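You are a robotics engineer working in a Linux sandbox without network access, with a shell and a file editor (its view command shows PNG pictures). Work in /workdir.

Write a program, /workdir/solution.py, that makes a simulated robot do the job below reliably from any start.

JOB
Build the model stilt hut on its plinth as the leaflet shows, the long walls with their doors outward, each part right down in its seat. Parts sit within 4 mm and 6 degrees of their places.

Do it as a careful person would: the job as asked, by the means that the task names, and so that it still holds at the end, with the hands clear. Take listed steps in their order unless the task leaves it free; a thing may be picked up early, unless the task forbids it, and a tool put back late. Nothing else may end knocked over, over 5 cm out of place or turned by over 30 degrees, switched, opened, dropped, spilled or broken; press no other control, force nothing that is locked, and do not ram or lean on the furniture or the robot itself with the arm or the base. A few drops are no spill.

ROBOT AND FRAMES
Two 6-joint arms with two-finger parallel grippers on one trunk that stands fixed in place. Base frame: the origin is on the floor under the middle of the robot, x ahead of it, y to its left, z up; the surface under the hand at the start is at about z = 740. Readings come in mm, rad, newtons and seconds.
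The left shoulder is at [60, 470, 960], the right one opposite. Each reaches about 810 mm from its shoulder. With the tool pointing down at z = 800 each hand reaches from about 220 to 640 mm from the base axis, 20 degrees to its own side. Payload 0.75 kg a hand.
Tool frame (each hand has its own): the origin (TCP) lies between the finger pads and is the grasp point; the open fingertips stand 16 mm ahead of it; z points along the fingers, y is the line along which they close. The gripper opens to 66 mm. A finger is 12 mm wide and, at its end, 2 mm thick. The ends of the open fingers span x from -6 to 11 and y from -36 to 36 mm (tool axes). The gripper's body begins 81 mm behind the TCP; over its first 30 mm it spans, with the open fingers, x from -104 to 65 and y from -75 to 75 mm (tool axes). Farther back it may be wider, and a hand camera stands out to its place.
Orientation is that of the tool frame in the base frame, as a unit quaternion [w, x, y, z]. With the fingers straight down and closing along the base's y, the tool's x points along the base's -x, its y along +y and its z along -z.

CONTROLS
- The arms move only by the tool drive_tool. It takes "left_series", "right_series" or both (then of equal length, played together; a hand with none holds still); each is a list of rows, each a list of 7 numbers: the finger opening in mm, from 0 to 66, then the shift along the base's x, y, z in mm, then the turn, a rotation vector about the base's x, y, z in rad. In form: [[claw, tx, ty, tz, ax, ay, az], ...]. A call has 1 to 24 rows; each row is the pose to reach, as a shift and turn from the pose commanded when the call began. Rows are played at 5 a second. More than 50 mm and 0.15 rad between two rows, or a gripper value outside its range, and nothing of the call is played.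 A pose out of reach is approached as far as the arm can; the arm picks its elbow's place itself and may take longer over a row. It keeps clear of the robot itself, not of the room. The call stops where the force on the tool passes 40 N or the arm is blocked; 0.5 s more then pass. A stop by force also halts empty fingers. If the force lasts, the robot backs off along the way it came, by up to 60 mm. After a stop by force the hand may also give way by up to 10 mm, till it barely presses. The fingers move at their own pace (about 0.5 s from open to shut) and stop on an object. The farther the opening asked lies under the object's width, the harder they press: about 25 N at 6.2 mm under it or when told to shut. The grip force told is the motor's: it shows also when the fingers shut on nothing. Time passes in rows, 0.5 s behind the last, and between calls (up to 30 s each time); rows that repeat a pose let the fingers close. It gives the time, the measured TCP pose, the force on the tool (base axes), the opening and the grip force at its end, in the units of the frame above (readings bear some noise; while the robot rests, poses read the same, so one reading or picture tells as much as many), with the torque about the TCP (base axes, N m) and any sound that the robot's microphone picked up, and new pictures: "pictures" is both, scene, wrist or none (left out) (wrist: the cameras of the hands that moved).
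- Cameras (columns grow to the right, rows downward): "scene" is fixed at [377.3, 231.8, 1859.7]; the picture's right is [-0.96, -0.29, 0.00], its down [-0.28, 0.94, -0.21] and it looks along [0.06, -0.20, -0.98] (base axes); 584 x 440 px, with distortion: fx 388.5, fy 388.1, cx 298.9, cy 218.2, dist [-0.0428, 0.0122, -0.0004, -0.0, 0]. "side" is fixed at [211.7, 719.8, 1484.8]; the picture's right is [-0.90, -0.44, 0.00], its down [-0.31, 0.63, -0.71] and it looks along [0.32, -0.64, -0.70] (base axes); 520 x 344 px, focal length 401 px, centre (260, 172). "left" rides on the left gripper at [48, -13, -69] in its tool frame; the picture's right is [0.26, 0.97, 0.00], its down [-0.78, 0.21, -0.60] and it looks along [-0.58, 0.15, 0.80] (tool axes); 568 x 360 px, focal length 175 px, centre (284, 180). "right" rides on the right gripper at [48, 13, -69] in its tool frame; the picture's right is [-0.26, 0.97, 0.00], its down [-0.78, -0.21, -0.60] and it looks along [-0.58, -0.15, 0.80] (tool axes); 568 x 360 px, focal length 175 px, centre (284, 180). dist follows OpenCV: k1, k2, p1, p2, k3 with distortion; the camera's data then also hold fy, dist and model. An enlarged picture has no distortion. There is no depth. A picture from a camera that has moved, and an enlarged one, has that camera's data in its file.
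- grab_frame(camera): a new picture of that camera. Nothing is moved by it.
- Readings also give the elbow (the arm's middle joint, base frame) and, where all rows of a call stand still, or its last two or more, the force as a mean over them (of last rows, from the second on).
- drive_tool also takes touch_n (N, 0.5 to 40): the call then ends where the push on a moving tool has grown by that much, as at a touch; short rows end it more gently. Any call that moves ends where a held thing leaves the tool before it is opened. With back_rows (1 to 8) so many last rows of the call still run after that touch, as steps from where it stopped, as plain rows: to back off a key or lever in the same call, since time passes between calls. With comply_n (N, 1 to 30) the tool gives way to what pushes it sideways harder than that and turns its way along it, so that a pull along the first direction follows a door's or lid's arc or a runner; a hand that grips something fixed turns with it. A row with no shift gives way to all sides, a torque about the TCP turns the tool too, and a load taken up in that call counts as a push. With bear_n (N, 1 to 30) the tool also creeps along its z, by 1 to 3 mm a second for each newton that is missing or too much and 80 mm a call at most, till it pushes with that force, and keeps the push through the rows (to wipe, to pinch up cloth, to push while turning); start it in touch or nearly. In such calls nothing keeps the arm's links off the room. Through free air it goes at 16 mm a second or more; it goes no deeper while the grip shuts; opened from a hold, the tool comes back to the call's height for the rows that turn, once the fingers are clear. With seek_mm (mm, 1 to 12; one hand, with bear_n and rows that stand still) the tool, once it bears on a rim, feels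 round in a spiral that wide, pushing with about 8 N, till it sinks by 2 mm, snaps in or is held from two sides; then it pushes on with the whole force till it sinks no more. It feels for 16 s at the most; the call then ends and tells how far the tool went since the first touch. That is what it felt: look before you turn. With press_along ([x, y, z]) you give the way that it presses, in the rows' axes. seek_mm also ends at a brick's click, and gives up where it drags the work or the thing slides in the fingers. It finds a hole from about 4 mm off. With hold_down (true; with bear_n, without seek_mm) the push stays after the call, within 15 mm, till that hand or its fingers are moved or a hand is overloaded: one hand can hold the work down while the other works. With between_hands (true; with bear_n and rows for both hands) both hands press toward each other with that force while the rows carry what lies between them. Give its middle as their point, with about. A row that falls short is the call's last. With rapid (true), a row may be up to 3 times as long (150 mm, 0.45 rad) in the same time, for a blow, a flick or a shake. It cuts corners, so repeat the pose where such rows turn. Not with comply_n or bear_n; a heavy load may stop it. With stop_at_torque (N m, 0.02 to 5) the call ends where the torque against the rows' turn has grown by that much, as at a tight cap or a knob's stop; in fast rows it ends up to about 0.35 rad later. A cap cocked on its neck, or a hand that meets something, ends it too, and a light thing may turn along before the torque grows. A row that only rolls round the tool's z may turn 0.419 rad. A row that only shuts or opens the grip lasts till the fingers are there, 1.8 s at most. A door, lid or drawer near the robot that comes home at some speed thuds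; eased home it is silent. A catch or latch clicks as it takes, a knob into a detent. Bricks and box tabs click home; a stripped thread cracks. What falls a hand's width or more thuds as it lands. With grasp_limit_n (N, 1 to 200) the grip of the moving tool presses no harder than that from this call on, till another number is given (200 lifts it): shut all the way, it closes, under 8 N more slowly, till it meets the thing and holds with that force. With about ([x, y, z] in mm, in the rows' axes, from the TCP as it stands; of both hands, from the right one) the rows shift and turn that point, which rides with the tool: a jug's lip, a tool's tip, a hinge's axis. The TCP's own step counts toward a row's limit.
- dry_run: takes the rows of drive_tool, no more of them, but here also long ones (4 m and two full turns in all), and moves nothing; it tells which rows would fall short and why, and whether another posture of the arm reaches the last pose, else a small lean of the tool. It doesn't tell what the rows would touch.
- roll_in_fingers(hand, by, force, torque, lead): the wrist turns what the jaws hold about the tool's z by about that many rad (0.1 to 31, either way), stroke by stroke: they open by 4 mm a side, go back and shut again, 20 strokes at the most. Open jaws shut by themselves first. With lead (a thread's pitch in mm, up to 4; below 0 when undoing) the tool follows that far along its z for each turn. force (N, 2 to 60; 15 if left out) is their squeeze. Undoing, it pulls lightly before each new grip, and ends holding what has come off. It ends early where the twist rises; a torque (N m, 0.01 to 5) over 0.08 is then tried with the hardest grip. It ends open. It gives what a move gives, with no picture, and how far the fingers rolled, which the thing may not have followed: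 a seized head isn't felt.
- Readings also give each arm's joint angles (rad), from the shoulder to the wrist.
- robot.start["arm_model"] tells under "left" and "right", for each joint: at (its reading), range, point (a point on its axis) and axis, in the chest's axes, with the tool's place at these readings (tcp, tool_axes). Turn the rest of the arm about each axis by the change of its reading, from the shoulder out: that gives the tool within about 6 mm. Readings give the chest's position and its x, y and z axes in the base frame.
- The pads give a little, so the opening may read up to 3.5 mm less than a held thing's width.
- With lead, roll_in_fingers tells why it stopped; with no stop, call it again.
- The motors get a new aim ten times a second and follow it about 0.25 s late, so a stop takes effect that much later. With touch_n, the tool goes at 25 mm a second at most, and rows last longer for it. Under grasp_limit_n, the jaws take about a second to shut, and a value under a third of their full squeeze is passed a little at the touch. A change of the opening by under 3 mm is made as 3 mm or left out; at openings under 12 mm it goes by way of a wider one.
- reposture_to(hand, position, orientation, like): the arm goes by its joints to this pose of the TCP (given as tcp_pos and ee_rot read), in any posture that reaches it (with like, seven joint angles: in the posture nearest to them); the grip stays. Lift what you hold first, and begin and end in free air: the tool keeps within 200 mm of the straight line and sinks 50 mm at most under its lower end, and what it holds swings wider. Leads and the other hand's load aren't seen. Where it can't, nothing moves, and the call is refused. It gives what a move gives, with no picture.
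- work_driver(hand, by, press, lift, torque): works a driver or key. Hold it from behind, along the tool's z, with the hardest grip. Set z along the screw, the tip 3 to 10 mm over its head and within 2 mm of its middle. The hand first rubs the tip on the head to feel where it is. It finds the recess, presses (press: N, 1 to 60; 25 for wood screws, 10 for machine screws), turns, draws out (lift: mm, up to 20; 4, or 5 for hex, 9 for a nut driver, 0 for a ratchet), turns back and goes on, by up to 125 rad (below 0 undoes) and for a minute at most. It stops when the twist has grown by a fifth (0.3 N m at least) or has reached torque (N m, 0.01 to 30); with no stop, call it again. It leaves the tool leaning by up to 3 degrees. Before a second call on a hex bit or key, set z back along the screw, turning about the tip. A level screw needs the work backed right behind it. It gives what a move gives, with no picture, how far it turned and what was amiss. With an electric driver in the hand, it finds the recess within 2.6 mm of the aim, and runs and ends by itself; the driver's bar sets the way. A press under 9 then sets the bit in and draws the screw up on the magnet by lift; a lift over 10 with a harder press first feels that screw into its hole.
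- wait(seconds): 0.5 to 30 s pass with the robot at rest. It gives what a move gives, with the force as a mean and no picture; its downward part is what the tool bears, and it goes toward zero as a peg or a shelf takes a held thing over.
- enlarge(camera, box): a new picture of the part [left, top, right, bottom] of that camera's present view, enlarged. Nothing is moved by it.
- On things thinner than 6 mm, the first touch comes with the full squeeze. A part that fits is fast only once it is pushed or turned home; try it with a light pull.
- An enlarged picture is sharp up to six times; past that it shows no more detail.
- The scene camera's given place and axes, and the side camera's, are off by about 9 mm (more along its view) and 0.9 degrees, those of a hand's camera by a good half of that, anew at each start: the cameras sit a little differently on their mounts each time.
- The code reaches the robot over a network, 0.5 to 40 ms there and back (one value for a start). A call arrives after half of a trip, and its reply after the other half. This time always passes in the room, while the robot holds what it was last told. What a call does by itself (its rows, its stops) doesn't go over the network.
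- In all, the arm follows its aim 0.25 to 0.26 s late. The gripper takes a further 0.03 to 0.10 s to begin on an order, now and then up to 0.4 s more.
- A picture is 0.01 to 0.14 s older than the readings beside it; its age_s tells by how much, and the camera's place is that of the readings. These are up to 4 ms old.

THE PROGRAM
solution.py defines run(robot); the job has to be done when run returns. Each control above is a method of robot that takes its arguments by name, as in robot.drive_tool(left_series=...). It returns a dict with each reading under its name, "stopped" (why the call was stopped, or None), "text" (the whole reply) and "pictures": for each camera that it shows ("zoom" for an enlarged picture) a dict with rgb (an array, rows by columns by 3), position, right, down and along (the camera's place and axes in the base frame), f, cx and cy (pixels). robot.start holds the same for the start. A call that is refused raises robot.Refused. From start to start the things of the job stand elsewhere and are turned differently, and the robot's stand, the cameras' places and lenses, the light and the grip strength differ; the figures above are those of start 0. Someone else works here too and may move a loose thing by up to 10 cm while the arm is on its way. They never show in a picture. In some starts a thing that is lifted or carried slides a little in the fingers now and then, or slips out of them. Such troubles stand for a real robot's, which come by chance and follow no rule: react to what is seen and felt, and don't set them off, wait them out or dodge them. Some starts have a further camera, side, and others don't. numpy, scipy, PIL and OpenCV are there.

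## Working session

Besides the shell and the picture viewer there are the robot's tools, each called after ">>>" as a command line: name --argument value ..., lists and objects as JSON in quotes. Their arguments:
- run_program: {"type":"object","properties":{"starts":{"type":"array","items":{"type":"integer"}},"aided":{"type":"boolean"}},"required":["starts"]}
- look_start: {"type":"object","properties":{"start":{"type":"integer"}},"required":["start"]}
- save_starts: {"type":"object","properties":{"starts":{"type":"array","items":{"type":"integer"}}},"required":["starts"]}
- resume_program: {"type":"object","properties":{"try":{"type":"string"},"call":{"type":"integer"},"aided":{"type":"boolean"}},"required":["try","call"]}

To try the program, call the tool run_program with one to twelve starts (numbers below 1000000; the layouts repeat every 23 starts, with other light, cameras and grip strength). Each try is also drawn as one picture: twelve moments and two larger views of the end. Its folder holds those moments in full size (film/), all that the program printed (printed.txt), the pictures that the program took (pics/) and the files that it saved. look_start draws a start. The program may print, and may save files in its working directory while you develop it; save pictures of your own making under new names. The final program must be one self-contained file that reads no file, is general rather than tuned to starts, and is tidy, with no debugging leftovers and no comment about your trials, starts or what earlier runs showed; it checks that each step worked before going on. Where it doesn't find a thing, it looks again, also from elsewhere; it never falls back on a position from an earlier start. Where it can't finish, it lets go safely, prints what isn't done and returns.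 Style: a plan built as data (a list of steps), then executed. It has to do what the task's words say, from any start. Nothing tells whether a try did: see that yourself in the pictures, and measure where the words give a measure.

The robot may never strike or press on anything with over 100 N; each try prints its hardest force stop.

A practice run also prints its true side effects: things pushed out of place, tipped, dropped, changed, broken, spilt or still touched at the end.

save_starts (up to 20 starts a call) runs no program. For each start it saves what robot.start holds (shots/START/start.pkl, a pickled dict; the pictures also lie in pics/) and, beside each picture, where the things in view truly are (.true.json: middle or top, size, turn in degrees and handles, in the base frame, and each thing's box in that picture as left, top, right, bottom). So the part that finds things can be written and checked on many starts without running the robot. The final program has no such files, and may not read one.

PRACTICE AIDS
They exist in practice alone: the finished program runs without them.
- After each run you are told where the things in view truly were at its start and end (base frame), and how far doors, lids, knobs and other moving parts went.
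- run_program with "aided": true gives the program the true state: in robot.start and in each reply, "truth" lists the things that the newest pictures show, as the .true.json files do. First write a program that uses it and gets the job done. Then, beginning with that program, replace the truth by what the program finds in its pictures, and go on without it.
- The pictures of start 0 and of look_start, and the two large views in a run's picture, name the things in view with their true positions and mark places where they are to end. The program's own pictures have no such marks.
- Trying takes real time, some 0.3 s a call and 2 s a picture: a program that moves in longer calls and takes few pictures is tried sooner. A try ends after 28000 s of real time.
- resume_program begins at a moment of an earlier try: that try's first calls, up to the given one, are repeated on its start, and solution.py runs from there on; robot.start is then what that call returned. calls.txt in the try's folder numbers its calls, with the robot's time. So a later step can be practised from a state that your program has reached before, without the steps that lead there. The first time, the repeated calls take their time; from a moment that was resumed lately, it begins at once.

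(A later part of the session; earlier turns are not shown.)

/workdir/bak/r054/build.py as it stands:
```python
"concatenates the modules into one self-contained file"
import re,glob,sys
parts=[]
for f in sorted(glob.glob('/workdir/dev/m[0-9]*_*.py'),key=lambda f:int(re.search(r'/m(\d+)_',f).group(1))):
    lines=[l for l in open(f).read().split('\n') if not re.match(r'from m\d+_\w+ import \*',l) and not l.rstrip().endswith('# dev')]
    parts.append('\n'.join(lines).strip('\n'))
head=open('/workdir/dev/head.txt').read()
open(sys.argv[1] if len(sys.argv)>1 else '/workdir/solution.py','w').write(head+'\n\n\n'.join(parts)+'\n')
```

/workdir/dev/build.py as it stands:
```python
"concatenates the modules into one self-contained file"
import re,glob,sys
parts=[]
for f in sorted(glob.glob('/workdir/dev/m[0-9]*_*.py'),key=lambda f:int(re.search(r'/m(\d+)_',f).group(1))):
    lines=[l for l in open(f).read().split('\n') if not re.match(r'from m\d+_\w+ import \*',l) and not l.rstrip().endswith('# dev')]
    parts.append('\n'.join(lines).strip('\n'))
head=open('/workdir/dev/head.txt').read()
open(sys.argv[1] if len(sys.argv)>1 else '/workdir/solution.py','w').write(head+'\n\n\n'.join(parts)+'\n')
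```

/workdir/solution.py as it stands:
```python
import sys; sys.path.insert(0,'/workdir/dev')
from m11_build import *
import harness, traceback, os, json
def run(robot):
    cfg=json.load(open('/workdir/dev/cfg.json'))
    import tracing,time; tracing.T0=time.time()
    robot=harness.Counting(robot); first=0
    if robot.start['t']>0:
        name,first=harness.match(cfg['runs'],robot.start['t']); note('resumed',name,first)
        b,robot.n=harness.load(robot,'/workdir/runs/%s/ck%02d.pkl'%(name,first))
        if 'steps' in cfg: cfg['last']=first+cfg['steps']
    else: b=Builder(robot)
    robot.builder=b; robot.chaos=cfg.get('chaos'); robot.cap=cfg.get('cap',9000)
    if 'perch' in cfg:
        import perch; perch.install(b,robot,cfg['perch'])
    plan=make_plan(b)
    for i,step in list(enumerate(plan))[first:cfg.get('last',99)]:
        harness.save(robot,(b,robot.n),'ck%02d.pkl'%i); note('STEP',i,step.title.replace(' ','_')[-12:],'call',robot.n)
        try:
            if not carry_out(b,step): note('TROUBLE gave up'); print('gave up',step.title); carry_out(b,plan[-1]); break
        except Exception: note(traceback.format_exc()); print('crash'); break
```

```bash
cd /workdir; python3 dev/build.py /tmp/final.py; wc /tmp/final.py; grep -n "note(\|# dev\|tracing\|harness\|open(\|pickle\|/workdir" /tmp/final.py | head -20; python3 -m pyflakes /tmp/final.py 2>&1 | head -20; awk 'length>120' /tmp/final.py | wc -l; sed -n 1,480p /tmp/final.py
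```

```text
  2965  19346 160059 /tmp/final.py
python3.13: No module named pyflakes
158
"""Builds the model stilt hut on its plinth, in the order of the leaflet.

The kit's shapes are fitted to the pictures, which gives a map of the table, the true poses of the hands and the way
a part sits in the fingers. The plan (make_plan) is a list of steps. Each step checks its own result and, after any
trouble, is begun again from a fresh look at the table.
"""
import collections
import functools
import itertools
import math

import cv2
import numpy as np
from scipy.spatial import ConvexHull
from scipy.spatial.transform import Rotation

# ---------------------------------------------------------------- poses

UP = np.array([0.0, 0.0, 1.0])
DEG = math.pi / 180


def rot(vector):
    return cv2.Rodrigues(np.asarray(vector, float))[0]


def rot_y(angle):
    c, s = math.cos(angle), math.sin(angle)
    return np.array([[c, 0, s], [0, 1.0, 0], [-s, 0, c]])


def rot_z(angle):
    c, s = math.cos(angle), math.sin(angle)
    return np.array([[c, -s, 0], [s, c, 0], [0, 0, 1.0]])


def rot_vector(matrix):
    return Rotation.from_matrix(matrix).as_rotvec()


def pose(position=(0, 0, 0), rotation=np.eye(3)):
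    m = np.eye(4)
    m[:3, :3], m[:3, 3] = rotation, position
    return m


def upright(x, y, z, yaw=0.0):
    return pose((x, y, z), rot_z(yaw))


def inverse(m):
    return pose(-m[:3, :3].T @ m[:3, 3], m[:3, :3].T)


def apply(m, points):
    return np.asarray(points, float) @ m[:3, :3].T + m[:3, 3]


def placed(poses, points):
    """Points in each of many poses."""
    return points @ poses[..., :3, :3].swapaxes(-1, -2) + poses[..., None, :3, 3]


def shifted(m, shift):
    return pose(m[:3, 3] + shift, m[:3, :3])


def nudge(twist):
    return pose(twist[:3], rot(twist[3:]))


def twist_between(a, b):
    """The twist, in a's own axes, that takes pose a to pose b."""
    d = inverse(a) @ b
    return np.r_[d[:3, 3], rot_vector(d[:3, :3])]


def gap_between(a, b):
    """The shift and turn, in base axes, that take pose a to pose b."""
    return np.r_[b[:3, 3] - a[:3, 3], rot_vector(b[:3, :3] @ a[:3, :3].T)]


def blend(a, b, share):
    gap = gap_between(a, b) * share
    return pose(a[:3, 3] + gap[:3], rot(gap[3:]) @ a[:3, :3])


def yaw_of(m):
    return math.atan2(m[1, 0] - m[0, 1], m[0, 0] + m[1, 1])


def lean_of(m):
    return math.acos(min(1.0, max(-1.0, m[2, 2])))


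def wrap(angle):
    return (angle + math.pi) % (2 * math.pi) - math.pi


def norm(v):
    return float(np.linalg.norm(v))


def unit(v):
    return v / (np.linalg.norm(v, axis=-1, keepdims=True) + 1e-12)


def spread(shift, turn, rise=None, lean=None):
    """Covariance of a pose: sideways mm, degrees about z, mm along z, degrees of lean."""
    rise = shift if rise is None else rise
    lean = turn if lean is None else lean
    return np.diag(np.square([shift, shift, rise, lean * DEG, lean * DEG, turn * DEG]))


def carried(covariance, m):
    """The covariance of a pose, given in the axes of a frame that lies at m in it."""
    adjoint = np.kron(np.eye(2), m[:3, :3])
    adjoint[:3, 3:] = np.cross(m[:3, 3], m[:3, :3].T).T
    return adjoint @ covariance @ adjoint.T


class Frame:
    """A pose that rides on another."""

    def __init__(self, local, parent=None):
        self.local, self.parent = local, parent

    @property
    def world(self):
        return self.local if self.parent is None else self.parent.world @ self.local

    def rides_on(self, other):
        return self is other or (self.parent is not None and self.parent.rides_on(other))

    def attach(self, parent):
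        world = self.world
        self.parent = parent
        self.local = world if parent is None else inverse(parent.world) @ world


# ---------------------------------------------------------------- shapes

COLOURS = dict(
    table=(165, 172, 176), sand=(210, 186, 139), water=(121, 172, 190), peg=(201, 163, 115),
    dark=(77, 60, 51), deck=(186, 145, 95), rack=(172, 128, 90), wall=(128, 90, 65),
    rib=(160, 120, 80), white=(237, 234, 232), red=(167, 79, 54), blue=(62, 115, 160),
    green=(55, 125, 70), pane=(70, 80, 92), frame=(150, 62, 58), hole=(48, 38, 26), black=(30, 29, 30),
    paper=(190, 187, 180), shaded=(160, 158, 156))
MATERIALS = list(COLOURS)
UNKNOWN = -1


class Solid:
    """A convex body skinned over rings of corners; of a round one only the outline shows, and a thin one is given a berth."""

    def __init__(self, rings, material, round_=False, paint=False, drawn=True, berth=0.0):
        rings = np.asarray(rings, float)
        k, n = rings.shape[:2]
        self.corners = rings.reshape(-1, 3)
        self.material, self.paint, self.round, self.berth = MATERIALS.index(material), paint, round_, berth
        self.middle = self.corners.mean(0)
        self.radius = np.linalg.norm(self.corners - self.middle, axis=1).max()
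        after = np.roll(rings, -1, axis=1)
        sides = np.cross(after[1:] - rings[:-1], rings[1:] - after[:-1]).reshape(-1, 3)
        caps = [np.cross(rings[i], after[i]).sum(0) for i in (0, -1)]
        anchors = np.vstack([(rings[1:] + rings[:-1] + after[1:] + after[:-1]).reshape(-1, 3) / 4,
                             rings[0].mean(0), rings[-1].mean(0)])
        normals = unit(np.vstack([sides, caps]))
        self.normals = normals * np.sign(((anchors - self.middle) * normals).sum(1))[:, None]
        self.offsets = (self.normals * anchors).sum(1)
        bottom, top, edges = (k - 1) * n, (k - 1) * n + 1, []
        for i, j in itertools.product(range(k), range(n)):
            below = bottom if i == 0 else (i - 1) * n + j
            above = top if i == k - 1 else i * n + j
            if not paint:
                edges.append((rings[i, j], after[i, j], below, above, round_ and 0 < i < k - 1))
                if i < k - 1:
                    edges.append((rings[i, j], rings[i + 1, j], i * n + (j - 1) % n, above, round_))
            elif i == k - 1:
                edges.append((rings[i, j], after[i, j], top, top, False))
        self.edges = [(a, b, self.normals[f], self.normals[g], soft) for a, b, f, g, soft in edges if drawn]


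def ring(outline, z):
    return [(x, y, z) for x, y in outline]


def rectangle(x0, x1, y0, y1):
    return [(x0, y0), (x1, y0), (x1, y1), (x0, y1)]


def circle(x, y, diameter, sides=20):
    angles = (np.arange(sides) + 0.5) * 2 * math.pi / sides
    radius = diameter / (1 + math.cos(math.pi / sides))
    return np.c_[x + radius * np.cos(angles), y + radius * np.sin(angles)]


def box(x0, x1, y0, y1, z0, z1, material, **kind):
    outline = rectangle(x0, x1, y0, y1)
    return Solid([ring(outline, z0), ring(outline, z1)], material, **kind)


def turned(x, y, profile, material):
    return Solid([ring(circle(x, y, d), z) for z, d in profile], material, round_=True)


def patch(outline, z, material):
    return Solid([ring(outline, z - 0.02), ring(outline, z + 0.03)], material, paint=True)


def panel(axis, at, a0, a1, z0, z1, material, layer=1):
    """A painted rectangle on the upright face that lies at this x (axis 0) or y (axis 1)."""
    rings = [[(d, a, z) if axis == 0 else (a, d, z) for a, z in rectangle(a0, a1, z0, z1)]
             for d in (at, at + math.copysign(0.03 * layer, at))]
    return Solid(rings, material, paint=True)


class Shape:
    """Solids together, with their edges cut into short pieces."""

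    def __init__(self, solids):
        self.solids = solids
        corners = np.vstack([s.corners for s in solids])
        self.low, self.high = corners.min(0), corners.max(0)
        self.middle = (self.low + self.high) / 2
        self.radius = norm(self.high - self.low) / 2
        self.corners, self.core = corners, solids[0].middle
        massive = [s for s in solids if not s.paint]
        self.centre = np.average([s.middle for s in massive], 0, [ConvexHull(s.corners).volume for s in massive])
        self.hull = ConvexHull(np.vstack([s.corners for s in massive])).equations
        edges = [(i, *e) for i, s in enumerate(solids) for e in s.edges]
        self.drawn = bool(edges)
        if edges:
            owner, self.first, self.last, left, right, soft = (np.array(c) for c in zip(*edges))
            cuts = np.ceil(np.linalg.norm(self.last - self.first, axis=1) / 8 + 1e-6).astype(int)
            self.edge = np.repeat(np.arange(len(edges)), cuts)
            self.share = np.concatenate([np.arange(c) / c for c in cuts])
            self.step = ((self.last - self.first) / cuts[:, None])[self.edge]
            self.start = self.first[self.edge] + self.share[:, None] * (self.last - self.first)[self.edge]
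            self.owner, self.left, self.right, self.soft = (a[self.edge] for a in (owner, left, right, soft))


class Body(Frame):
    def __init__(self, name, shape, local, parent=None, tumbled=False):
        super().__init__(local, parent)
        self.name, self.shape, self.home = name, shape, local
        self.sure, self.tumbled, self.support, self.vote = True, tumbled, 0.0, 0.0

    @property
    def corners(self):
        return apply(self.world, self.shape.corners)

    @property
    def middle(self):
        return apply(self.world, self.shape.middle)


# ---------------------------------------------------------------- the kit (mm; each part stands on z = 0)

TABLE_Z = 740.0
PLINTH_TOP, SOCKET_DEPTH = 24.1, 18.0
HUT_X, HUT_Y = -4.5, 27.5
SPAN, HALF_BAY, RAIL_X = 42.1, 28.6, 79.3
STILT_TOP, BEAM_TOP, DECK_TOP, WALL_TOP, RIB_TOP = 66.0, 13.7, 7.7, 49.8, 46.0
FLAG_SOCKET = (-87.6, -80.8)
BOAT_PEGS, STAIR_PEGS = [(39.9, -70.6), (71.9, -70.6)], [(-24.6, -42.7), (-24.6, -70.8)]
STAIRS_AT = (-24.6, -62.8)
BOTH = (-1, 1)


def peg(x, y, foot, top):
    return turned(x, y, [(foot, 8.0), (top - 2.3, 8.0), (top, 5.3)], "peg")


def hole(x, y, z, diameter):
    return patch(circle(x, y, diameter), z + 0.02, "hole")


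def plinth_solids():
    shore = [(110, 12.5), (83.2, -0.1), (57.2, -32.5), (13.45, -44.8), (-6, -73.2), (0.8, -102.5)]
    sockets = [(HUT_X + i * SPAN, HUT_Y + j * SPAN) for i in BOTH for j in BOTH] + [FLAG_SOCKET]
    return ([box(-110, 110, -102.5, 102.5, 0, PLINTH_TOP, "sand")]
            + [patch([(110, -102.5)] + bay, PLINTH_TOP, "water") for bay in (shore[:3], shore[2:])]
            + [hole(x, y, PLINTH_TOP, 14.5) for x, y in sockets]
            + [peg(x, y, PLINTH_TOP, PLINTH_TOP + 7) for x, y in BOAT_PEGS + STAIR_PEGS])


def stilt_solids():
    return [turned(0, 0, [(0, 11.2), (2.3, 13.9), (STILT_TOP, 13.9)], "dark"), peg(0, 0, STILT_TOP, 77)]


def beam_solids():
    return ([box(-8.95, 8.95, -56.6, 56.6, 0, BEAM_TOP, "dark")] + [hole(0, s * SPAN, BEAM_TOP, 8.7) for s in BOTH]
            + [peg(0, s * HALF_BAY, BEAM_TOP, 29.4) for s in BOTH])


def deck_solids():
    return ([box(-88.2, 88.2, -28.15, 28.15, 0, DECK_TOP, "deck")] + [hole(s * SPAN, 0, DECK_TOP, 8.7) for s in BOTH]
            + [peg(s * RAIL_X, 0, DECK_TOP, 15.05) for s in BOTH])


def wall_solids():
    face = 7.05
    solids = [box(-53.9, 53.9, -face, face, 0, WALL_TOP, "wall"),
              panel(1, -face, -9.8, 9.8, 0.4, 39.4, "white"), panel(1, -face, -7.4, 7.4, 0.4, 36.9, "frame", 2)]
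    for s in BOTH:
        solids += [peg(s * HALF_BAY, 0, WALL_TOP, 57.3),
                   box(s * 30.7, s * 34.4, face, 10.55, 0, RIB_TOP, "rib"),
                   box(s * 49.85, s * 53.3, face, 10.55, 0, RIB_TOP, "rib"),
                   panel(1, -face, s * 18.4, s * 45.5, 17.1, 37.8, "frame"),
                   panel(1, -face, s * 24.7, s * 39.15, 17.1, 37.8, "white", 2),
                   panel(1, -face, s * 26.6, s * 37.25, 19.0, 35.9, "pane", 3)]
    return solids


def end_solids():
    return [box(-6.95, 6.95, -20.65, 20.65, 0, 49, "white")] + [panel(0, s * 6.95, -9, 9, 17.2, 37.3, "frame") for s in BOTH]


def railing_solids():
    posts = [box(-2.25, 2.25, y - 2.25, y + 2.25, 7.6, 24.1, "shaded") for y in (0, 17.1, -17.1, 40.3, -40.3, 52.4, -52.4)]
    return ([box(-5.85, 5.85, -55, 55, 24.1, 31.8, "white"), box(-8, 8, -55, 55, 0, 7.6, "shaded")]
            + [hole(0, s * HALF_BAY, 7.6, 8.7) for s in BOTH] + posts)


def roof_solids():
    gable = [(-47.2, 0), (47.2, 0), (47.2, 8.7), (6.8, 33.9), (-6.8, 33.9), (-47.2, 8.7)]
    return [Solid([[(s * 27.85, y, z) for y, z in gable] for s in BOTH], "red"), box(-27.6, 27.6, -6.8, 6.8, 33.9, 44.4, "red")]


def boat_solids():
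    side = [(1, 0), (0.74, 0.68), (0.44, 1), (-0.44, 1), (-0.74, 0.68)]
    hull = [(s * 45.9 * a, s * 13 * b) for s in BOTH for a, b in side]
    return [Solid([ring(hull, 0), ring(hull, 14.1)], "blue", round_=True), box(-13.8, 13.8, -7.8, 7.8, 14.1, 23.2, "white")]


def stairs_solids():
    return [box(-15, 15, -30.2 + 8.66 * i, 30.2, 9.87 * i, 9.87 * (i + 1), "deck") for i in range(7)]


def flag_solids():
    pennant = Solid([[(-3, s, 93.4), (-3, s, 109), (-29.9, s, 101.2)] for s in BOTH], "green", berth=2.5)
    return [turned(0, 0, [(0, 11.2), (2.3, 13.8), (60.6, 13.8), (68.9, 6.6)], "white"), turned(0, 0, [(68.9, 6.6), (111.9, 6.6)], "white"), pennant]


def rack_solids():
    return [box(-110.25, 110.25, -22.05, 22.05, 0, 17.7, "rack")] + [hole(46 * i, 0, 17.7, 15.7) for i in range(-2, 3)]


def leaflet_solids():
    board = [(0, 2.5), (3, 0.5), (153, 259), (150, 261)]
    return [Solid([[(x, s * 212, z) for x, z in board] for s in BOTH], "paper")]


def table_solids():
    return [box(-300, 300, -600, 600, -25, 0, "table")]


SHAPES = {name: Shape(make()) for name, make in dict(
    plinth=plinth_solids, rack=rack_solids, stilt=stilt_solids, beam=beam_solids, deck=deck_solids, wall=wall_solids,
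    end=end_solids, railing=railing_solids, roof=roof_solids, boat=boat_solids, stairs=stairs_solids,
    flag=flag_solids, leaflet=leaflet_solids, table=table_solids).items()}
TWOFOLD = {"rack", "stilt", "beam", "deck", "end", "railing", "roof", "boat"}
KIT = dict(deck=2, roof=2, beam=2, wall=2, stairs=1, boat=1, railing=2, end=2, flag=1, stilt=4)
RACK_FLOOR = 4.0
SIDES, ENDS, TOP = [(1, 0, 0), (-1, 0, 0)], [(0, 1, 0), (0, -1, 0)], [(0, 0, 1)]
OTHER_FACES = dict(
    stilt=SIDES[:1], flag=[(math.cos(a * DEG), math.sin(a * DEG), 0) for a in (-101, -54, 0, 54, 101)], beam=SIDES + ENDS,
    deck=[(0, 0.3, 1)], wall=ENDS + SIDES, end=SIDES + ENDS + TOP, railing=SIDES + ENDS + TOP, boat=ENDS + TOP,
    roof=SIDES + [(0, 1, 1), (0, -1, 1)], stairs=SIDES + [(0, 1, 0), (0, -1, 1)])


def resting(shape, down):
    """The pose in which a shape rests on the table, on the firm face of its hull that looks most nearly this way."""
    normals, offsets = shape.hull[:, :3], shape.hull[:, 3]
    feet = shape.centre - normals * (normals @ shape.centre + offsets)[:, None]
    firm = shape.hull[(feet @ normals.T + offsets).max(1) < 0.01]
    face = firm[np.argmax(firm[:, :3] @ down)]
    return pose((0, 0, TABLE_Z - face[3]), Rotation.align_vectors([-UP], [face[:3]])[0].as_matrix())


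STANDING = upright(0, 0, TABLE_Z)
RESTS = {kind: [STANDING] + [resting(SHAPES[kind], down) for down in faces] for kind, faces in OTHER_FACES.items()}


class Seat:
    """A part's place on the plinth, how deep it sinks into it, and the seats that guide it at points (x, y).

    On its way down the part passes gates: a height and the play along x and y there. A part that would
    tip its neighbours if the hand took it all the way is left to slide home from some height."""

    def __init__(self, label, kind, x, y, z, depth, guides=(), yaw=0.0):
        self.label, self.kind, self.depth, self.guides = label, kind, depth, guides
        self.place, self.part, self.spare = upright(x, y, z, yaw), None, min(depth - 4.5, 38.0)
        self.tippy, self.push = kind == "railing", dict(railing=3.0, end=4.0).get(kind, 6.5)
        self.slide = dict(railing=2.5, end=20.0).get(kind, 0.0)
        self.gates = [(depth, (9.0, 0.9)), (RIB_TOP, (0.8, 9.0))] if kind == "end" else [(depth, (1.4, 1.4))]
        self.top = max(s.corners[:, 2].max() for s in SHAPES[kind].solids if (s.corners[:, :2].min(0) * s.corners[:, :2].max(0) < 0).all())
        turns = 24 if kind == "stilt" else 2 if kind in TWOFOLD else 1
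        self.variants = [self.place @ upright(0, 0, 0, 2 * math.pi * i / turns) for i in range(turns)]


def leaflet_stages():
    """The seats, grouped and ordered as the leaflet's steps."""
    across, along = {-1: "left", 1: "right"}, {-1: "front", 1: "back"}
    foot = PLINTH_TOP - SOCKET_DEPTH
    floor = foot + STILT_TOP + BEAM_TOP + DECK_TOP
    at = lambda x, y: (HUT_X + x, HUT_Y + y)
    stilts = {(i, j): Seat(f"{along[j]} {across[i]} stilt", "stilt", *at(i * SPAN, j * SPAN), foot, SOCKET_DEPTH)
              for i in BOTH for j in BOTH}
    beams = {i: Seat(f"{across[i]} beam", "beam", *at(i * SPAN, 0), foot + STILT_TOP, 11.0,
                     [(stilts[i, j], at(i * SPAN, j * SPAN)) for j in BOTH]) for i in BOTH}
    on_beams = lambda j: [(beams[i], at(i * SPAN, j * HALF_BAY)) for i in BOTH]
    decks = {j: Seat(f"{along[j]} deck board", "deck", *at(0, j * HALF_BAY), floor - DECK_TOP, 15.7, on_beams(j)) for j in BOTH}
    walls = {j: Seat(f"{along[j]} long wall", "wall", *at(0, j * HALF_BAY), floor, 8.0, on_beams(j), (j + 1) * math.pi / 2)
             for j in BOTH}
    between = lambda guides, x: [(guides[j], at(x, j * HALF_BAY)) for j in BOTH]
    ends = [Seat(f"{across[i]} end wall", "end", *at(i * SPAN, 0), floor, WALL_TOP, between(walls, i * SPAN)) for i in BOTH]
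    railings = [Seat(f"{across[i]} railing", "railing", *at(i * RAIL_X, 0), floor, 7.35, between(decks, i * RAIL_X)) for i in BOTH]
    roofs = [Seat(f"{across[i]} roof half", "roof", *at(i * HALF_BAY, 0), floor + WALL_TOP, 7.5, between(walls, i * HALF_BAY))
             for i in BOTH]
    yard = [Seat("boat", "boat", *np.mean(BOAT_PEGS, 0), PLINTH_TOP, 7.0), Seat("stairs", "stairs", *STAIRS_AT, PLINTH_TOP, 7.0)]
    flag = [Seat("flagpole", "flag", *FLAG_SOCKET, foot, SOCKET_DEPTH)]
    return [list(stilts.values()), list(beams.values()), list(decks.values()), list(walls.values()), ends, railings, roofs, yard, flag]


CLEARING = Shape([box(-110, 110, -110, 110, 0, 50, "table", drawn=False)])
SWEPT = Shape([box(-120, 120, -113, 113, 0, 50, "table", drawn=False)])
HANDOVER = Body("handover", Shape([box(250, 420, -130, 130, 0, 50, "table", drawn=False)]), STANDING)
PLATFORM = Body("platform", Shape([box(-300, 195, -620, 620, 700, 838, "black", drawn=False)]), np.eye(4))


class Relief:
    """The height of all that stands on the table, on a grid of millimetres."""

    def __init__(self, bodies, low=(100, -760), size=(880, 1520)):
        self.low, self.grown = np.array(low), {0: np.full(size, TABLE_Z, np.float32)}
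        for body in bodies:
            world = body.world
            for solid in body.shape.solids:
                if not solid.paint:
                    self.raise_by(solid, world)

    def raise_by(self, solid, world):
        corners, height = apply(world, solid.corners)[:, :2] - self.low, self.grown[0]
        ends = corners.min(0) - solid.berth, corners.max(0) + 1 + solid.berth
        first, last = (np.clip(np.rint(end), 0, height.shape).astype(int) for end in ends)
        x, y = np.meshgrid(*(np.arange(a, b, dtype=np.float32) + c for a, b, c in zip(first, last, self.low)), indexing="ij")
        top, bottom = np.full(x.shape, np.inf), np.full(x.shape, -np.inf)
        normals = solid.normals @ world[:3, :3].T
        for normal, offset in zip(normals, solid.offsets + solid.berth * np.hypot(normals[:, 0], normals[:, 1])):
            level = (offset + normal @ world[:3, 3] - normal[0] * x - normal[1] * y) / math.copysign(max(abs(normal[2]), 1e-6), normal[2])
            top, bottom = (np.minimum(top, level), bottom) if math.copysign(1, normal[2]) > 0 else (top, np.maximum(bottom, level))
        cells = height[first[0]:last[0], first[1]:last[1]]
        cells[top >= bottom] = np.maximum(cells, top)[top >= bottom]

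    def heights(self, points, margin):
        """The greatest height within a margin round each point."""
        pitch = 1 if margin < 9 else 4
        if margin not in self.grown:
            cells = cv2.dilate(self.grown[0], np.ones((pitch, pitch)))[pitch // 2::pitch, pitch // 2::pitch]
            self.grown[margin] = cv2.dilate(cells, cv2.getStructuringElement(cv2.MORPH_ELLIPSE, (2 * (margin // pitch) + 1,) * 2))
        height = self.grown[margin]
        x, y = (np.clip(((points[..., i] - self.low[i] + 0.5) / pitch).astype(np.int32), 0, height.shape[i] - 1) for i in (0, 1))
        return height[x, y]

    def lift(self, points, margin, over):
        """By how much each cloud of points has to rise to keep a margin sideways and another one upward."""
        return (self.heights(points, margin) + over - points[..., 2]).max(-1)

    def overhang(self, shape, place):
        """How far the weight of a shape at a place hangs outside the points at which it is borne."""
        points = apply(place, shape.start)
        gaps = points[:, 2] - self.heights(points, 4)
        borne = cv2.convexHull(points[gaps < max(gaps.min(), 0) + 5, :2].astype(np.float32))
        return max(-cv2.pointPolygonTest(borne, apply(place, shape.centre)[:2].tolist(), True), 0)


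# ---------------------------------------------------------------- fitting shapes to pictures
```

```bash
cd /workdir; sed -n 480,1030p /tmp/final.py | cut -c1-200 | head -c 29900
```

```text
DARK_LEVEL = 20.0
PALETTE = np.array(list(COLOURS.values()), float)


class Shot:
    """A picture without distortion and the frame of the camera that took it."""

    def __init__(self, picture, frame):
        self.frame, self.rgb = frame, picture["rgb"]
        self.f, self.centre = picture["f"], np.array([picture["cx"], picture["cy"]]) - 0.5
        self.size = np.array(self.rgb.shape[1::-1])
        self.slopes = {}

    def pixels(self, points):
        """Pixels of points given in the camera's own axes."""
        return self.centre + self.f * points[..., :2] / np.maximum(points[..., 2:], 1e-3)

    def project(self, points):
        return self.pixels(apply(inverse(self.frame.world), points))

    def rays(self, pixels):
        return np.c_[(pixels - self.centre) / self.f, np.ones(len(pixels))]

    def on_level(self, pixels, z):
        camera = self.frame.world
        rays = self.rays(np.atleast_2d(pixels)) @ camera[:3, :3].T
        return camera[:3, 3] + rays * ((z - camera[2, 3]) / rays[:, 2])[:, None]

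    def holds(self, pixels, margin=0.0):
        return ((pixels >= margin) & (pixels <= self.size - 1 - margin)).all(-1)

    def slope(self, blur):
        """The change of tone along the columns and along the rows, and the brightness."""
        if blur not in self.slopes:
            soft = cv2.GaussianBlur(self.rgb.astype(np.float32), (0, 0), blur) + DARK_LEVEL
            gain = (1.2 + 2.0 * blur) / 8
            self.slopes[blur] = [cv2.Sobel(soft, -1, dx, 1 - dx, scale=gain) / soft for dx in (1, 0)]
            self.slopes[blur].append(cv2.cvtColor(soft, cv2.COLOR_RGB2GRAY))
        return self.slopes[blur]


def look_up(image, pixels):
    grid = pixels.astype(np.float32)
    return cv2.remap(image, grid[..., 0], grid[..., 1], cv2.INTER_LINEAR, borderMode=cv2.BORDER_CONSTANT)


class Hits:
    """What the rays through some pixels meet first."""

    def __init__(self, shot, bodies, pixels):
        count, camera = len(pixels), shot.frame.world
        rays = shot.rays(pixels)
        heading = unit(rays)
        self.depth, self.normal = np.full(count, np.inf), np.zeros((count, 3))
        self.body, self.solid, self.material = (np.full(count, UNKNOWN) for _ in range(3))
        self.round, self.drawn = np.zeros(count, bool), np.ones(count, bool)
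        for b, body in enumerate(bodies):
            world = body.world
            eye = inverse(world) @ camera
            near = self.toward(heading @ eye[:3, :3].T, eye[:3, 3], body.shape)
            if not len(near):
                continue
            local = rays[near] @ eye[:3, :3].T
            local_heading = unit(local)
            for s, solid in enumerate(body.shape.solids):
                some = self.toward(local_heading, eye[:3, 3], solid)
                if not len(some):
                    continue
                rate = local[some] @ solid.normals.T
                at = (solid.offsets - solid.normals @ eye[:3, 3]) / np.where(abs(rate) < 1e-12, 1e-12, rate)
                entries = np.where(rate < 0, at, -np.inf)
                face, entry = entries.argmax(1), entries.max(1)
                hit = (entry > 0) & (entry < np.where(rate >= 0, at, np.inf).min(1)) & (entry < self.depth[near[some]])
                rows = near[some[hit]]
                self.depth[rows], self.body[rows], self.solid[rows] = entry[hit], b, s
                self.material[rows], self.round[rows], self.drawn[rows] = solid.material, solid.round, bool(solid.edges)
                self.normal[rows] = solid.normals[face[hit]] @ world[:3, :3].T
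        light = 0.63 + 0.37 * self.normal[:, 2]
        self.tone = np.log(PALETTE[self.material] * light[:, None] + DARK_LEVEL)

    @staticmethod
    def toward(heading, eye, thing):
        way = thing.middle - eye
        clear = way @ way - thing.radius ** 2
        return np.flatnonzero(heading @ way > math.sqrt(clear)) if clear > 0 else np.arange(len(heading))


class Outline:
    """Points on the visible edges of some bodies, with the change of tone expected across each."""

    def __init__(self, shot, bodies, others=(), spacing=4.0):
        self.shot, self.bodies = shot, list(bodies)
        camera = shot.frame.world
        columns = [self.sample(b, body, camera, spacing) for b, body in enumerate(self.bodies) if body.shape.drawn]
        body, solid, piece, along, local, seen, across = (np.concatenate(c) for c in zip(*columns))
        pixel, count = shot.pixels(seen), len(body)
        hits = Hits(shot, self.bodies + [o for o in others if o not in self.bodies],
                    np.vstack([pixel - 1.5 * across, pixel + 1.5 * across]))
        a, b = slice(0, count), slice(count, None)
        slack = 0.6 + 8 * seen[:, 2] / shot.f
        own = [(hits.body[i] == body) & (hits.solid[i] == solid) for i in (a, b)]
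        hidden = [~mine & (hits.depth[i] < seen[:, 2] - slack) for mine, i in zip(own, (a, b))]
        alike = hits.material[a] == hits.material[b]
        flush = ((hits.normal[a] * hits.normal[b]).sum(1) > 0.9) & alike
        keep = (own[0] | own[1]) & ~hidden[0] & ~hidden[1] & ~flush & hits.drawn[a] & hits.drawn[b]
        known = (hits.material[a] != UNKNOWN) & (hits.material[b] != UNKNOWN)
        change = hits.tone[b] - hits.tone[a]
        colour = np.log(PALETTE[hits.material[b]] / PALETTE[hits.material[a]])
        contrast = np.maximum(3 * np.linalg.norm(colour - colour.mean(1, keepdims=True), axis=1),
                              np.minimum(np.linalg.norm(change, axis=1), np.linalg.norm(colour, axis=1)))
        signed = known & ~alike & (contrast > 0.7)
        keep &= ~(known & (np.maximum(PALETTE[hits.material[a], 0], PALETTE[hits.material[b], 0]) < 80) & (hits.body[a] != hits.body[b]))
        self.body, self.piece, self.along, self.local = body[keep], piece[keep], along[keep], local[keep]
        self.seen, self.pixel, self.across = seen[keep], pixel[keep], across[keep]
        self.change, self.signed = change[keep], signed[keep]
        self.weight = np.where(signed, 1.0, np.where(alike, 0.4, 0.6))[keep]

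    def sample(self, index, body, camera, spacing):
        shape, shot = body.shape, self.shot
        view = inverse(camera) @ body.world
        way = inverse(view)[:3, 3] - shape.start
        left, right = (way * shape.left).sum(1) > 0, (way * shape.right).sum(1) > 0
        pieces = np.flatnonzero(np.where(shape.soft, left != right, left | right))
        first, last = apply(view, shape.start[pieces]), apply(view, shape.start[pieces] + shape.step[pieces])
        p, q = shot.pixels(first), shot.pixels(last)
        inside = (first[:, 2] > 8) & (last[:, 2] > 8) & (shot.holds(p) | shot.holds(q))
        pieces, run = pieces[inside], (q - p)[inside]
        length = np.linalg.norm(run, axis=1)
        ends = np.cumsum(length)
        marks = np.arange(spacing / 2, ends[-1] if len(ends) else 0, spacing)
        which = np.searchsorted(ends, marks)
        along = 1 - (ends[which] - marks) / length[which]
        piece = pieces[which]
        local = shape.start[piece] + along[:, None] * shape.step[piece]
        seen = apply(view, local)
        across = unit(run[which])[:, ::-1] * (1, -1)
        keep = shot.holds(shot.pixels(seen), 3)
        return [c[keep] for c in (np.full(len(piece), index), shape.owner[piece], piece, along, local, seen, across)]

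    def motion(self, free):
        """How each point moves in the picture with the twists of the free frames: points x 2 x twists."""
        camera, count = self.shot.frame.world, len(self.body)
        x, y, z = self.seen.T
        lens = self.shot.f / z[:, None, None] * np.stack([np.c_[np.ones(count), np.zeros(count), -x / z],
                                                          np.c_[np.zeros(count), np.ones(count), -y / z]], 1)
        out = np.zeros((count, 2, 6 * len(free)))
        for i, frame in enumerate(free):
            sign = np.array([int(b.rides_on(frame)) - int(self.shot.frame.rides_on(frame)) for b in self.bodies])
            rows = np.flatnonzero(sign[self.body])
            if len(rows):
                view = inverse(frame.world) @ camera
                shift = sign[self.body[rows], None, None] * lens[rows] @ view[:3, :3].T
                out[rows, :, 6 * i:6 * i + 3] = shift
                out[rows, :, 6 * i + 3:6 * i + 6] = np.cross(apply(view, self.seen[rows])[:, None], shift)
        return out

    def response(self, pixels, blur, rows=slice(None)):
        """How much the picture at these pixels (points x tries x 2) looks like each point's edge."""
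        by_column, by_row, _ = self.shot.slope(blur)
        across = self.across[rows, None].astype(np.float32)
        step = look_up(by_column, pixels), look_up(by_row, pixels)
        change = step[0] * across[..., :1] + step[1] * across[..., 1:]
        askew = step[0] * across[..., 1:] - step[1] * across[..., :1]
        size2 = np.einsum("ijk,ijk->ij", change, change) + 1e-9
        size = np.sqrt(size2) * (size2 / (size2 + np.einsum("ijk,ijk->ij", askew, askew))) ** 2
        stress = lambda c: c - 0.6 * c.mean(-1, keepdims=True)
        stressed = stress(change)
        match = np.einsum("ijk,ik->ij", stressed, unit(stress(self.change[rows])).astype(np.float32))
        match /= np.sqrt(np.einsum("ijk,ijk->ij", stressed, stressed)) + 1e-9
        return size * np.where(self.signed[rows, None], np.clip(0.35 + 0.75 * match, 0, 1) ** 2, 1.0)

    def find_edges(self, reach):
        """Notes the likeliest edges across each point, within reach pixels."""
        offsets = np.arange(-reach - 1, reach + 2, dtype=float)
        self.offset, self.strength = np.zeros((len(self.body), 3)), np.zeros((len(self.body), 3))
        if not len(self.body):
            return
        pixels = self.pixel[:, None] + offsets[:, None] * self.across[:, None]
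        relative = self.response(pixels, 0.9)
        step = relative * look_up(self.shot.slope(0.9)[2], pixels)
        before, at, after = step[:, :-2], step[:, 1:-1], step[:, 2:]
        peaks = np.where((at > before) & (at >= after), relative[:, 1:-1], 0)
        best = np.argsort(-peaks, axis=1)[:, :3]
        before, at, after, peaks = (np.take_along_axis(v, best, 1) for v in (before, at, after, peaks))
        between = 0.5 * (after - before) / (2 * at - before - after + 1e-9)
        self.offset = offsets[1:-1][best] + np.clip(between, -0.5, 0.5)
        self.strength = saturate(peaks) * np.sqrt(peaks / (peaks[:, :1] + 1e-9))


def saturate(response):
    return response ** 2 / (response ** 2 + 0.1 ** 2)


class Fit:
    """Moves the free frames (frame: covariance of its present pose) till the bodies' edges lie on the pictures'."""

    NOISE = 2.5

    def __init__(self, views, free, others=(), spacing=4.0):
        self.views, self.others, self.spacing = views, list(others), spacing
        self.free = list(free)
        self.origin = [f.local.copy() for f in self.free]
        self.prior = np.zeros((6 * len(free),) * 2)
        for i, frame in enumerate(self.free):
            self.prior[6 * i:6 * i + 6, 6 * i:6 * i + 6] = np.linalg.inv(free[frame])
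        self.information, self.outlines = self.prior, []

    def moved(self):
        return np.concatenate([twist_between(o, f.local) for o, f in zip(self.origin, self.free)] + [[]])

    def move(self, twists):
        for frame, twist in zip(self.free, twists.reshape(-1, 6)):
            frame.local = frame.local @ nudge(twist)

    def trace(self, spacing):
        outlines = [Outline(shot, bodies, self.others, spacing) for shot, bodies in self.views]
        return [o for o in outlines if len(o.body)]

    def search(self, blurs=(6.0, 3.0), tries=700, points=260):
        """Tries many poses drawn from the prior, drawing nearer to the best ones."""
        random = np.random.default_rng(0)
        outlines = self.trace(2 * self.spacing)
        total = sum(len(o.body) for o in outlines)
        if total < 10:
            return self
        rows = [np.flatnonzero(random.random(len(o.body)) < points * o.weight / (0.7 * total)) for o in outlines]
        sets = [(o, r, o.motion(self.free)[r]) for o, r in zip(outlines, rows) if len(r)]
        root, moved = np.linalg.cholesky(np.linalg.inv(self.prior)), self.moved()
        mean, cover = np.linalg.solve(root, moved), np.eye(len(root))
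        for blur in np.repeat(blurs, 3):
            draws = random.multivariate_normal(mean, cover, tries, method="cholesky")
            draws[0] = mean
            twists = draws @ root.T - moved
            score = -0.002 * points * np.square(draws).sum(1)
            for o, r, motion in sets:
                pixels = o.pixel[r, None] + (motion @ twists.T).transpose(0, 2, 1)
                response = o.response(pixels, float(blur), r)
                score += o.weight[r] @ (response / (response + 0.25))
            best = draws[np.argsort(-score)[:tries // 20]]
            mean, cover = best[:tries // 100].mean(0), 0.85 * np.cov(best.T) + 0.15 * cover
        self.move(root @ mean - moved)
        return self

    def settle(self, reaches=(10, 4)):
        """Pulls the edges onto the nearest like edges of the pictures, ever more choosily."""
        for reach in reaches:
            self.outlines = self.trace(self.spacing)
            if not self.outlines:
                break
            for o in self.outlines:
                o.find_edges(reach)
            slope = np.vstack([np.einsum("ij,ijk->ik", o.across, o.motion(self.free)) for o in self.outlines])
            offset, strength, weight = (np.concatenate([getattr(o, a) for o in self.outlines])
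                                        for a in ("offset", "strength", "weight"))
            moved, twists = self.moved(), np.zeros(slope.shape[1])
            for width in np.geomspace(max(reach / 2, 1.0), max(reach / 8, 0.9), 9):
                error = offset - (slope @ twists)[:, None]
                belief = strength * np.exp(-0.5 * (error / width) ** 2)
                belief *= (weight / (belief.sum(1) + 0.15) / self.NOISE ** 2)[:, None]
                self.information = self.prior + slope.T @ (slope * belief.sum(1)[:, None])
                twists = np.linalg.solve(self.information, slope.T @ (belief * offset).sum(1) - self.prior @ moved)
            self.move(twists)
            error = offset - (slope @ twists)[:, None]
            found = np.minimum(1, 1.25 * (strength * np.exp(-0.5 * (error / 1.3) ** 2)).max(1))
            for o, part in zip(self.outlines, np.split(found, np.cumsum([len(o.body) for o in self.outlines]))):
                o.found = part
        return self

    def support(self, *bodies):
        """The share of these bodies' edges that the pictures show, and the number of points behind it."""
        found = total = 0.0
        for o in self.outlines:
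            weight = o.weight ** 2 * np.array([b in bodies for b in o.bodies])[o.body]
            found, total = found + weight @ o.found, total + weight.sum()
        return found / (total + 1e-9), total

    def covariance(self, frame):
        i = 6 * self.free.index(frame)
        return np.linalg.inv(self.information)[i:i + 6, i:i + 6]

    def evidence(self, frame, floor):
        """The pose of a free frame and its covariance as the pictures alone give them, no surer than the floor."""
        i = 6 * self.free.index(frame)
        both, prior = np.linalg.inv(self.covariance(frame)), self.prior[i:i + 6, i:i + 6]
        covariance = np.linalg.inv(both - 0.999 * prior)
        return frame.local @ nudge(covariance @ prior @ self.moved()[i:i + 6] * 0.999), covariance + floor


# ---------------------------------------------------------------- finding things in a picture

GLARE = 243.0


def camera_pose(picture):
    axes = np.array([picture["right"], picture["down"], picture["along"]]).T
    return pose(picture["position"], Rotation.from_matrix(axes).as_matrix())


def stitch(whole, tiles):
    """One large picture from enlarged parts of a view, no brighter than they or the whole view, which fills in where they glare."""
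    f = max(tile["f"] for tile in tiles)
    spans = [(np.array([[0, 0], t["rgb"].shape[1::-1]]) - (t["cx"], t["cy"])) * f / t["f"] for t in tiles]
    low, high = np.floor(np.min(spans, (0, 1))), np.ceil(np.max(spans, (0, 1)))
    size = tuple(int(n) for n in high - low)

    def lay(picture, layer):
        scale = f / picture["f"]
        shift = -low - 0.5 - scale * (np.array([picture["cx"], picture["cy"]]) - 0.5)
        return cv2.warpAffine(layer, np.c_[scale * np.eye(2), shift], size, flags=cv2.INTER_CUBIC)

    guide = lay(whole, whole["rgb"])
    rgb, best, gains = guide.astype(np.float32), np.zeros(size[::-1], np.uint8), []
    for tile in tiles:
        rows, columns = np.indices(tile["rgb"].shape[:2])
        depth = np.minimum(np.minimum(rows, rows[::-1]), np.minimum(columns, columns[:, ::-1]))
        laid, inner = lay(tile, tile["rgb"]), lay(tile, np.clip(depth - 2, 0, 255).astype(np.uint8))
        given, own = guide[inner > 0][::5], laid[inner > 0][::5] + 0.5
        fair = (given[:, 1] > 40) & (given.max(1) < GLARE) & (own.max(1) < GLARE)
        fair &= given[:, 1] >= np.median(given[fair, 1]) if fair.any() else False
        gains.append(np.median(given[fair] / own[fair], axis=0) if fair.any() else np.ones(3))
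        given, own = guide[inner > best], laid[inner > best]
        glare = np.clip((own - GLARE) / 8, 0, 1)
        rgb[inner > best] = own * gains[-1] + glare * np.maximum(given - own * gains[-1], 0)
        best = np.maximum(best, inner)
    rgb /= max(np.median(gains, axis=0).min(), 1)
    return dict(rgb=np.clip(rgb, 0, 255).astype(np.uint8), f=f, cx=-low[0], cy=-low[1])


def tint_of(colour):
    """Redness, blueness and brightness, as logarithms."""
    log = np.log(np.asarray(colour, np.float32) + DARK_LEVEL)
    return np.stack([log[..., 0] - log[..., 1], log[..., 2] - log[..., 1], log[..., 1]], -1)


def misfit(gap, width, shade, shine):
    """The squared size of a difference of tints, where so much shade and shine cost nothing."""
    too_far = np.maximum(0, np.maximum(gap[..., 2] - shine, -gap[..., 2] - shade))
    return (gap[..., 0] ** 2 + gap[..., 1] ** 2) / width ** 2 + (too_far / 0.06) ** 2


def hue_vote(shot, body, others):
    """From -1 to 1: whether the pixels that a body would cover have its hue rather than that of what lies behind it."""
    others = [other for other in others if other is not body]
    columns, rows = np.mgrid[3:shot.size[0]:6, 3:shot.size[1]:6].reshape(2, -1)
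    with_it, without = (Hits(shot, bodies, np.c_[columns, rows]) for bodies in ([body] + others, others))
    colours = cv2.blur(shot.rgb, (3, 3))[rows, columns]
    seen, own, behind = (tint_of(c)[:, :2] for c in (colours, PALETTE[with_it.material], PALETTE[without.material]))
    fair = (colours.max(1) > 45) & (colours.max(1) < 250) & with_it.drawn
    rest = fair & (with_it.body > 0)
    seen = seen - (np.median((seen - own)[rest], axis=0) if rest.any() else 0)
    telling = fair & (with_it.body == 0) & (without.material != UNKNOWN) & (np.linalg.norm(own - behind, axis=1) > 0.2)
    votes = np.sign(np.square(seen - behind).sum(1) - np.square(seen - own).sum(1))[telling]
    return votes.sum() / (len(votes) + 40)


def wrong_way_up(shot, deck, others):
    """Whether a shot shows plank joints on what is taken for a deck board's underside, or none on what is taken for its top."""
    top = apply(inverse(deck.world), shot.frame.world[:3, 3])[2] > 0
    pixels = shot.project(apply(deck.world, [(x, y, DECK_TOP * top) for y in (-20, -12, 12, 20) for x in np.arange(-72, 72, 0.5)]))
    in_view = shot.holds(pixels, 2) & (Hits(shot, [deck] + [other for other in others if other is not deck], pixels).body == 0)
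    dips = cv2.morphologyEx(np.log(look_up(shot.slope(0.9)[2], pixels[None]) + 1), cv2.MORPH_BLACKHAT, np.ones((1, 9)))
    spans = np.linalg.norm(pixels[23::24] - pixels[::24], axis=1) * in_view.reshape(-1, 24).all(1)
    deepest = dips.reshape(-1, 24).max(1)[spans > max(np.sort(spans)[-17], 10)]
    return len(deepest) > 8 and (np.median(deepest) > 0.035) != top


class Tints:
    """How much each pixel of a shot looks like each material, from -1 to 1, judged against the table's colour."""

    def __init__(self, shot, distance):
        self.shot, self.distance, self.maps = shot, distance, {}
        self.step = max(1, round(1.6 * shot.f / distance))
        colours = cv2.resize(shot.rgb, None, fx=1 / self.step, fy=1 / self.step, interpolation=cv2.INTER_AREA).astype(np.float32)
        tint = tint_of(colours)
        spots = shot.project([(x, y, TABLE_Z) for x in range(320, 800, 10) for y in range(-520, 520, 10)])
        cells = self.cells(spots[shot.holds(spots, 4)], tint.shape)
        v, u = np.indices(tint.shape[:2], np.float32) / tint.shape[1] - 0.4
        terms = np.stack([np.ones_like(u), u, v, u * u, u * v, v * v], -1)
        samples, at, trend = tint[cells], terms[cells], np.zeros((6, 3))
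        greyish = (abs(samples[:, :2] - tint_of(PALETTE[0])[:2]).max(1) < 0.13) & (samples[:, 2] > 4.3)
        level = np.median(samples[greyish], axis=0) if greyish.any() else tint_of(PALETTE[0])
        for width in (0.05, 0.035, 0.025, 0.02):
            weight = np.exp(-0.5 * np.square((samples - level - at @ trend) / (width, width, 4 * width)).sum(1))[:, None]
            trend = np.linalg.solve(at.T @ (weight * at) + 0.1 * np.eye(6), at.T @ (weight * (samples - level)))
        self.tint = tint - level - terms @ trend.astype(np.float32)
        self.unlike_table = misfit(self.tint, 0.025, 0.6, 0.05)
        self.open = np.ones(tint.shape[:2], np.float32)
        self.maps[MATERIALS.index("white")] = self.maps[MATERIALS.index("shaded")] = self.whiteness(colours)

    def cells(self, pixels, shape):
        cells = np.rint((pixels + 0.5) / self.step - 0.5).astype(int)
        return np.clip(cells[..., 1], 0, shape[0] - 1), np.clip(cells[..., 0], 0, shape[1] - 1)

    def whiteness(self, colours):
        """White is brighter than the table or, in the shade, warmer than the table's shadows; in glare it outshines what is near."""
        red, blue, bright = self.tint.transpose(2, 0, 1)
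        apart = (red - blue + np.where(bright > 0, 0.6, 0.14) * bright - 0.04) / 0.035
        plain = np.minimum((0.3 - (red - blue) - 0.3 * np.maximum(bright, 0)) / 0.05, (0.12 - abs(red + blue + 0.02)) / 0.04)
        glare, level = np.clip((colours.max(2) - GLARE + 4) / 10, 0, 1), np.where(plain > 0, colours.mean(2), 255)
        outshining = cv2.morphologyEx(level, cv2.MORPH_TOPHAT, np.ones((19, 19))) / 16
        white = (1 - glare) * np.clip(apart, -0.6, 1) + glare * np.clip(outshining - 0.2, 0, 1)
        return np.clip(np.minimum(white, np.minimum(plain, (bright + 0.9) / 0.2)), -1, 1)

    def likeness(self, material):
        if material not in self.maps:
            own = tint_of(PALETTE[material]) - tint_of(PALETTE[0])
            unlike = misfit(self.tint - own, 0.05 + 0.2 * norm(own[:2]), 0.75, 0.2 if PALETTE[material, 1] > 100 else 0.4)
            self.maps[material] = np.clip(np.minimum(1.2 - unlike / 4, (self.unlike_table - unlike - 1) / 3), -1, 1)
        return self.maps[material]

    def cover(self, bodies, table):
        """Leaves out the pixels that these bodies account for, and trusts those off the table by half."""
        shown, eye = np.zeros(self.open.shape, np.uint8), inverse(self.shot.frame.world)
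        solids = [(apply(body.world, solid.corners), solid.material) for body in bodies for solid in body.shape.solids]
        for corners, material in sorted(solids, key=lambda item: item[0][:, 2].max()):
            corners = apply(eye, corners)
            if corners[:, 2].min() > 5:
                cells = np.rint((self.shot.pixels(corners) + 0.5) / self.step - 0.5).astype(np.int32)
                cv2.fillConvexPoly(shown, cv2.convexHull(cells), material)
        pixels = (np.indices(shown.shape)[::-1].reshape(2, -1).T + 0.5) * self.step - 0.5
        ground = apply(inverse(table.world), self.shot.on_level(pixels, TABLE_Z))
        self.open[:] = np.where((abs(ground) < table.shape.high + 5).all(1), 1, 0.5).reshape(shown.shape)
        for material in np.unique(shown[shown > 0]):
            there = shown == material
            zone = cv2.dilate(there.astype(np.uint8), np.ones((3, 3))) > 0
            usual = np.median(self.tint[there], axis=0)
            width = max(0.04, 2.5 * np.median(np.linalg.norm((self.tint[there] - usual)[:, :2], axis=1)))
            novel = np.clip(misfit(self.tint[zone] - usual, width, 0.8, 0.45) / 3 - 1, 0, 1)
            self.open[zone] = np.minimum(self.open[zone], novel * (MATERIALS[material] not in ("paper", "black")))

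    def read(self, materials, pixels):
        """Likeness at pixels (tries x points x 2) to the material of each point; 0 where nothing can be told."""
        rows, columns = self.cells(pixels, self.tint.shape)
        out = np.zeros(rows.shape, np.float32)
        for material in np.unique(materials):
            some = materials == material
            out[:, some] = self.likeness(material)[rows[:, some], columns[:, some]]
        return out * self.open[rows, columns] * self.shot.holds(pixels)

    def patches(self, shape):
        """The middles of the two largest patches of a shape's colour that nothing accounts for."""
        like = cv2.blur(self.likeness(shape.solids[0].material) * self.open * (self.open > 0.5), (3, 3)) > 0.4
        _, _, stats, middles = cv2.connectedComponentsWithStats(cv2.morphologyEx(like.astype(np.uint8), cv2.MORPH_CLOSE, np.ones((5, 5))))
        areas = stats[1:, cv2.CC_STAT_AREA] * (self.step * self.distance / self.shot.f) ** 2
        return [(middles[1 + i] + 0.5) * self.step - 0.5 for i in np.argsort(-areas)[:2] if areas[i] > max(120, 0.3 * areas.max())]

    def table_pose(self):
        """The pose of the table top, from the near side of the largest patch of its colour."""
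        bare = cv2.morphologyEx((self.unlike_table < 3).astype(np.uint8), cv2.MORPH_OPEN, np.ones((3, 3)))
        _, labels, stats, _ = cv2.connectedComponentsWithStats(bare, connectivity=4)
        rows, columns = np.nonzero(labels == 1 + stats[1:, cv2.CC_STAT_AREA].argmax())
        points = self.shot.on_level((np.c_[columns, rows] + 0.5) * self.step - 0.5, TABLE_Z)
        yaw = (cv2.minAreaRect(points[:, :2].astype(np.float32))[2] * DEG + math.pi / 4) % (math.pi / 2) - math.pi / 4

        def rim(axis, outermost):
            flat = points @ rot_z(yaw)
            strips = flat[:, 1 - axis] // 40
            return np.array([strip[outermost(strip[:, axis])] for strip in (flat[strips == s] for s in np.unique(strips))])

        near = rim(0, np.argmin)
        runs = near[len(near) // 3:] - near[:-(len(near) // 3)]
        yaw -= np.median(np.arctan2(runs[:, 0], runs[:, 1]))
        middle = np.mean([np.median(rim(1, outermost)[:, 1]) for outermost in (np.argmin, np.argmax)])
        return upright(0, 0, TABLE_Z, yaw) @ pose((np.median(rim(0, np.argmin)[:, 0]) + SHAPES["table"].high[0], middle, 0))


class Stamp:
    """The pixels that a body covers in a shot and those just round it, with their materials."""

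    def __init__(self, shot, body, others=(), count=500):
        self.anchor = shot.project(apply(body.world, body.shape.core))
        corners = shot.project(apply(body.world, body.shape.corners))
        low, high = corners.min(0), corners.max(0)
        pitch = math.sqrt(cv2.contourArea(cv2.convexHull(corners.astype(np.float32))) / count * 2.5) + 1e-3
        pitch = max(pitch, (high - low).max() / 60)
        grid = np.stack(np.meshgrid(*(np.arange(a - 2.2 * pitch, b + 2.2 * pitch, pitch) for a, b in zip(low, high))), -1)
        pixels = grid.reshape(-1, 2)
        alone = Hits(shot, [body], pixels)
        hits = Hits(shot, [body] + [o for o in others if o is not body], pixels) if others else alone
        inside = (hits.body == 0) & (shot.holds(pixels) if others else True)
        self.in_view = inside.sum() / ((alone.body == 0).sum() + 1e-9)
        self.materials = hits.material[inside]
        counts = np.bincount(self.materials, minlength=1)
        self.main, self.weights = counts.argmax(), 1 / np.sqrt(counts[self.materials] + 0.1 * counts.max())
        round_it = cv2.dilate(inside.reshape(grid.shape[:2]).astype(np.uint8), np.ones((3, 3))).ravel() > 0
        self.inner, self.outer = pixels[inside] - self.anchor, pixels[round_it & (hits.material <= 0)] - self.anchor

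    def scores(self, tints, anchors):
        """How well the colours fit with the body's middle at these pixels."""
        inner = tints.read(self.materials, anchors[:, None] + self.inner)
        outer = tints.read(np.full(len(self.outer), self.main), anchors[:, None] + self.outer)
        return inner @ self.weights / (self.weights.sum() + 1e-9) - np.maximum(outer, 0).sum(1) / (len(self.outer) + 1e-9)


def likely_poses(tints, kind, rests, spots, count):
    """The poses whose colours fit best, of a thing in any of these resting poses over any of these points."""
    shot, shape, found = tints.shot, SHAPES[kind], []
    promise = cv2.dilate(cv2.blur(tints.likeness(shape.solids[0].material) * tints.open, (3, 3)), np.ones((11, 11)))
    for rest in rests:
        middle = apply(rest, shape.core)
        points = spots + (0, 0, middle[2] - TABLE_Z)
        anchors = shot.project(points)
        hopeful = (promise[tints.cells(anchors, promise.shape)] > 0.4) & shot.holds(anchors)
        points, anchors = points[hopeful], anchors[hopeful]
        blocks = np.unique(points // (tints.distance / 8.5), axis=0, return_inverse=True)[1].ravel()
        turns = int(np.clip(1.25 * np.linalg.norm((apply(rest, shape.corners) - middle)[:, :2], axis=1).max(), 16, 48)) // 4 * 4
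        needed = turns // 2 if kind in TWOFOLD and rest[2, 2] > 0.99 else turns
        for block, turn in itertools.product(np.unique(blocks), range(needed)):
           
```

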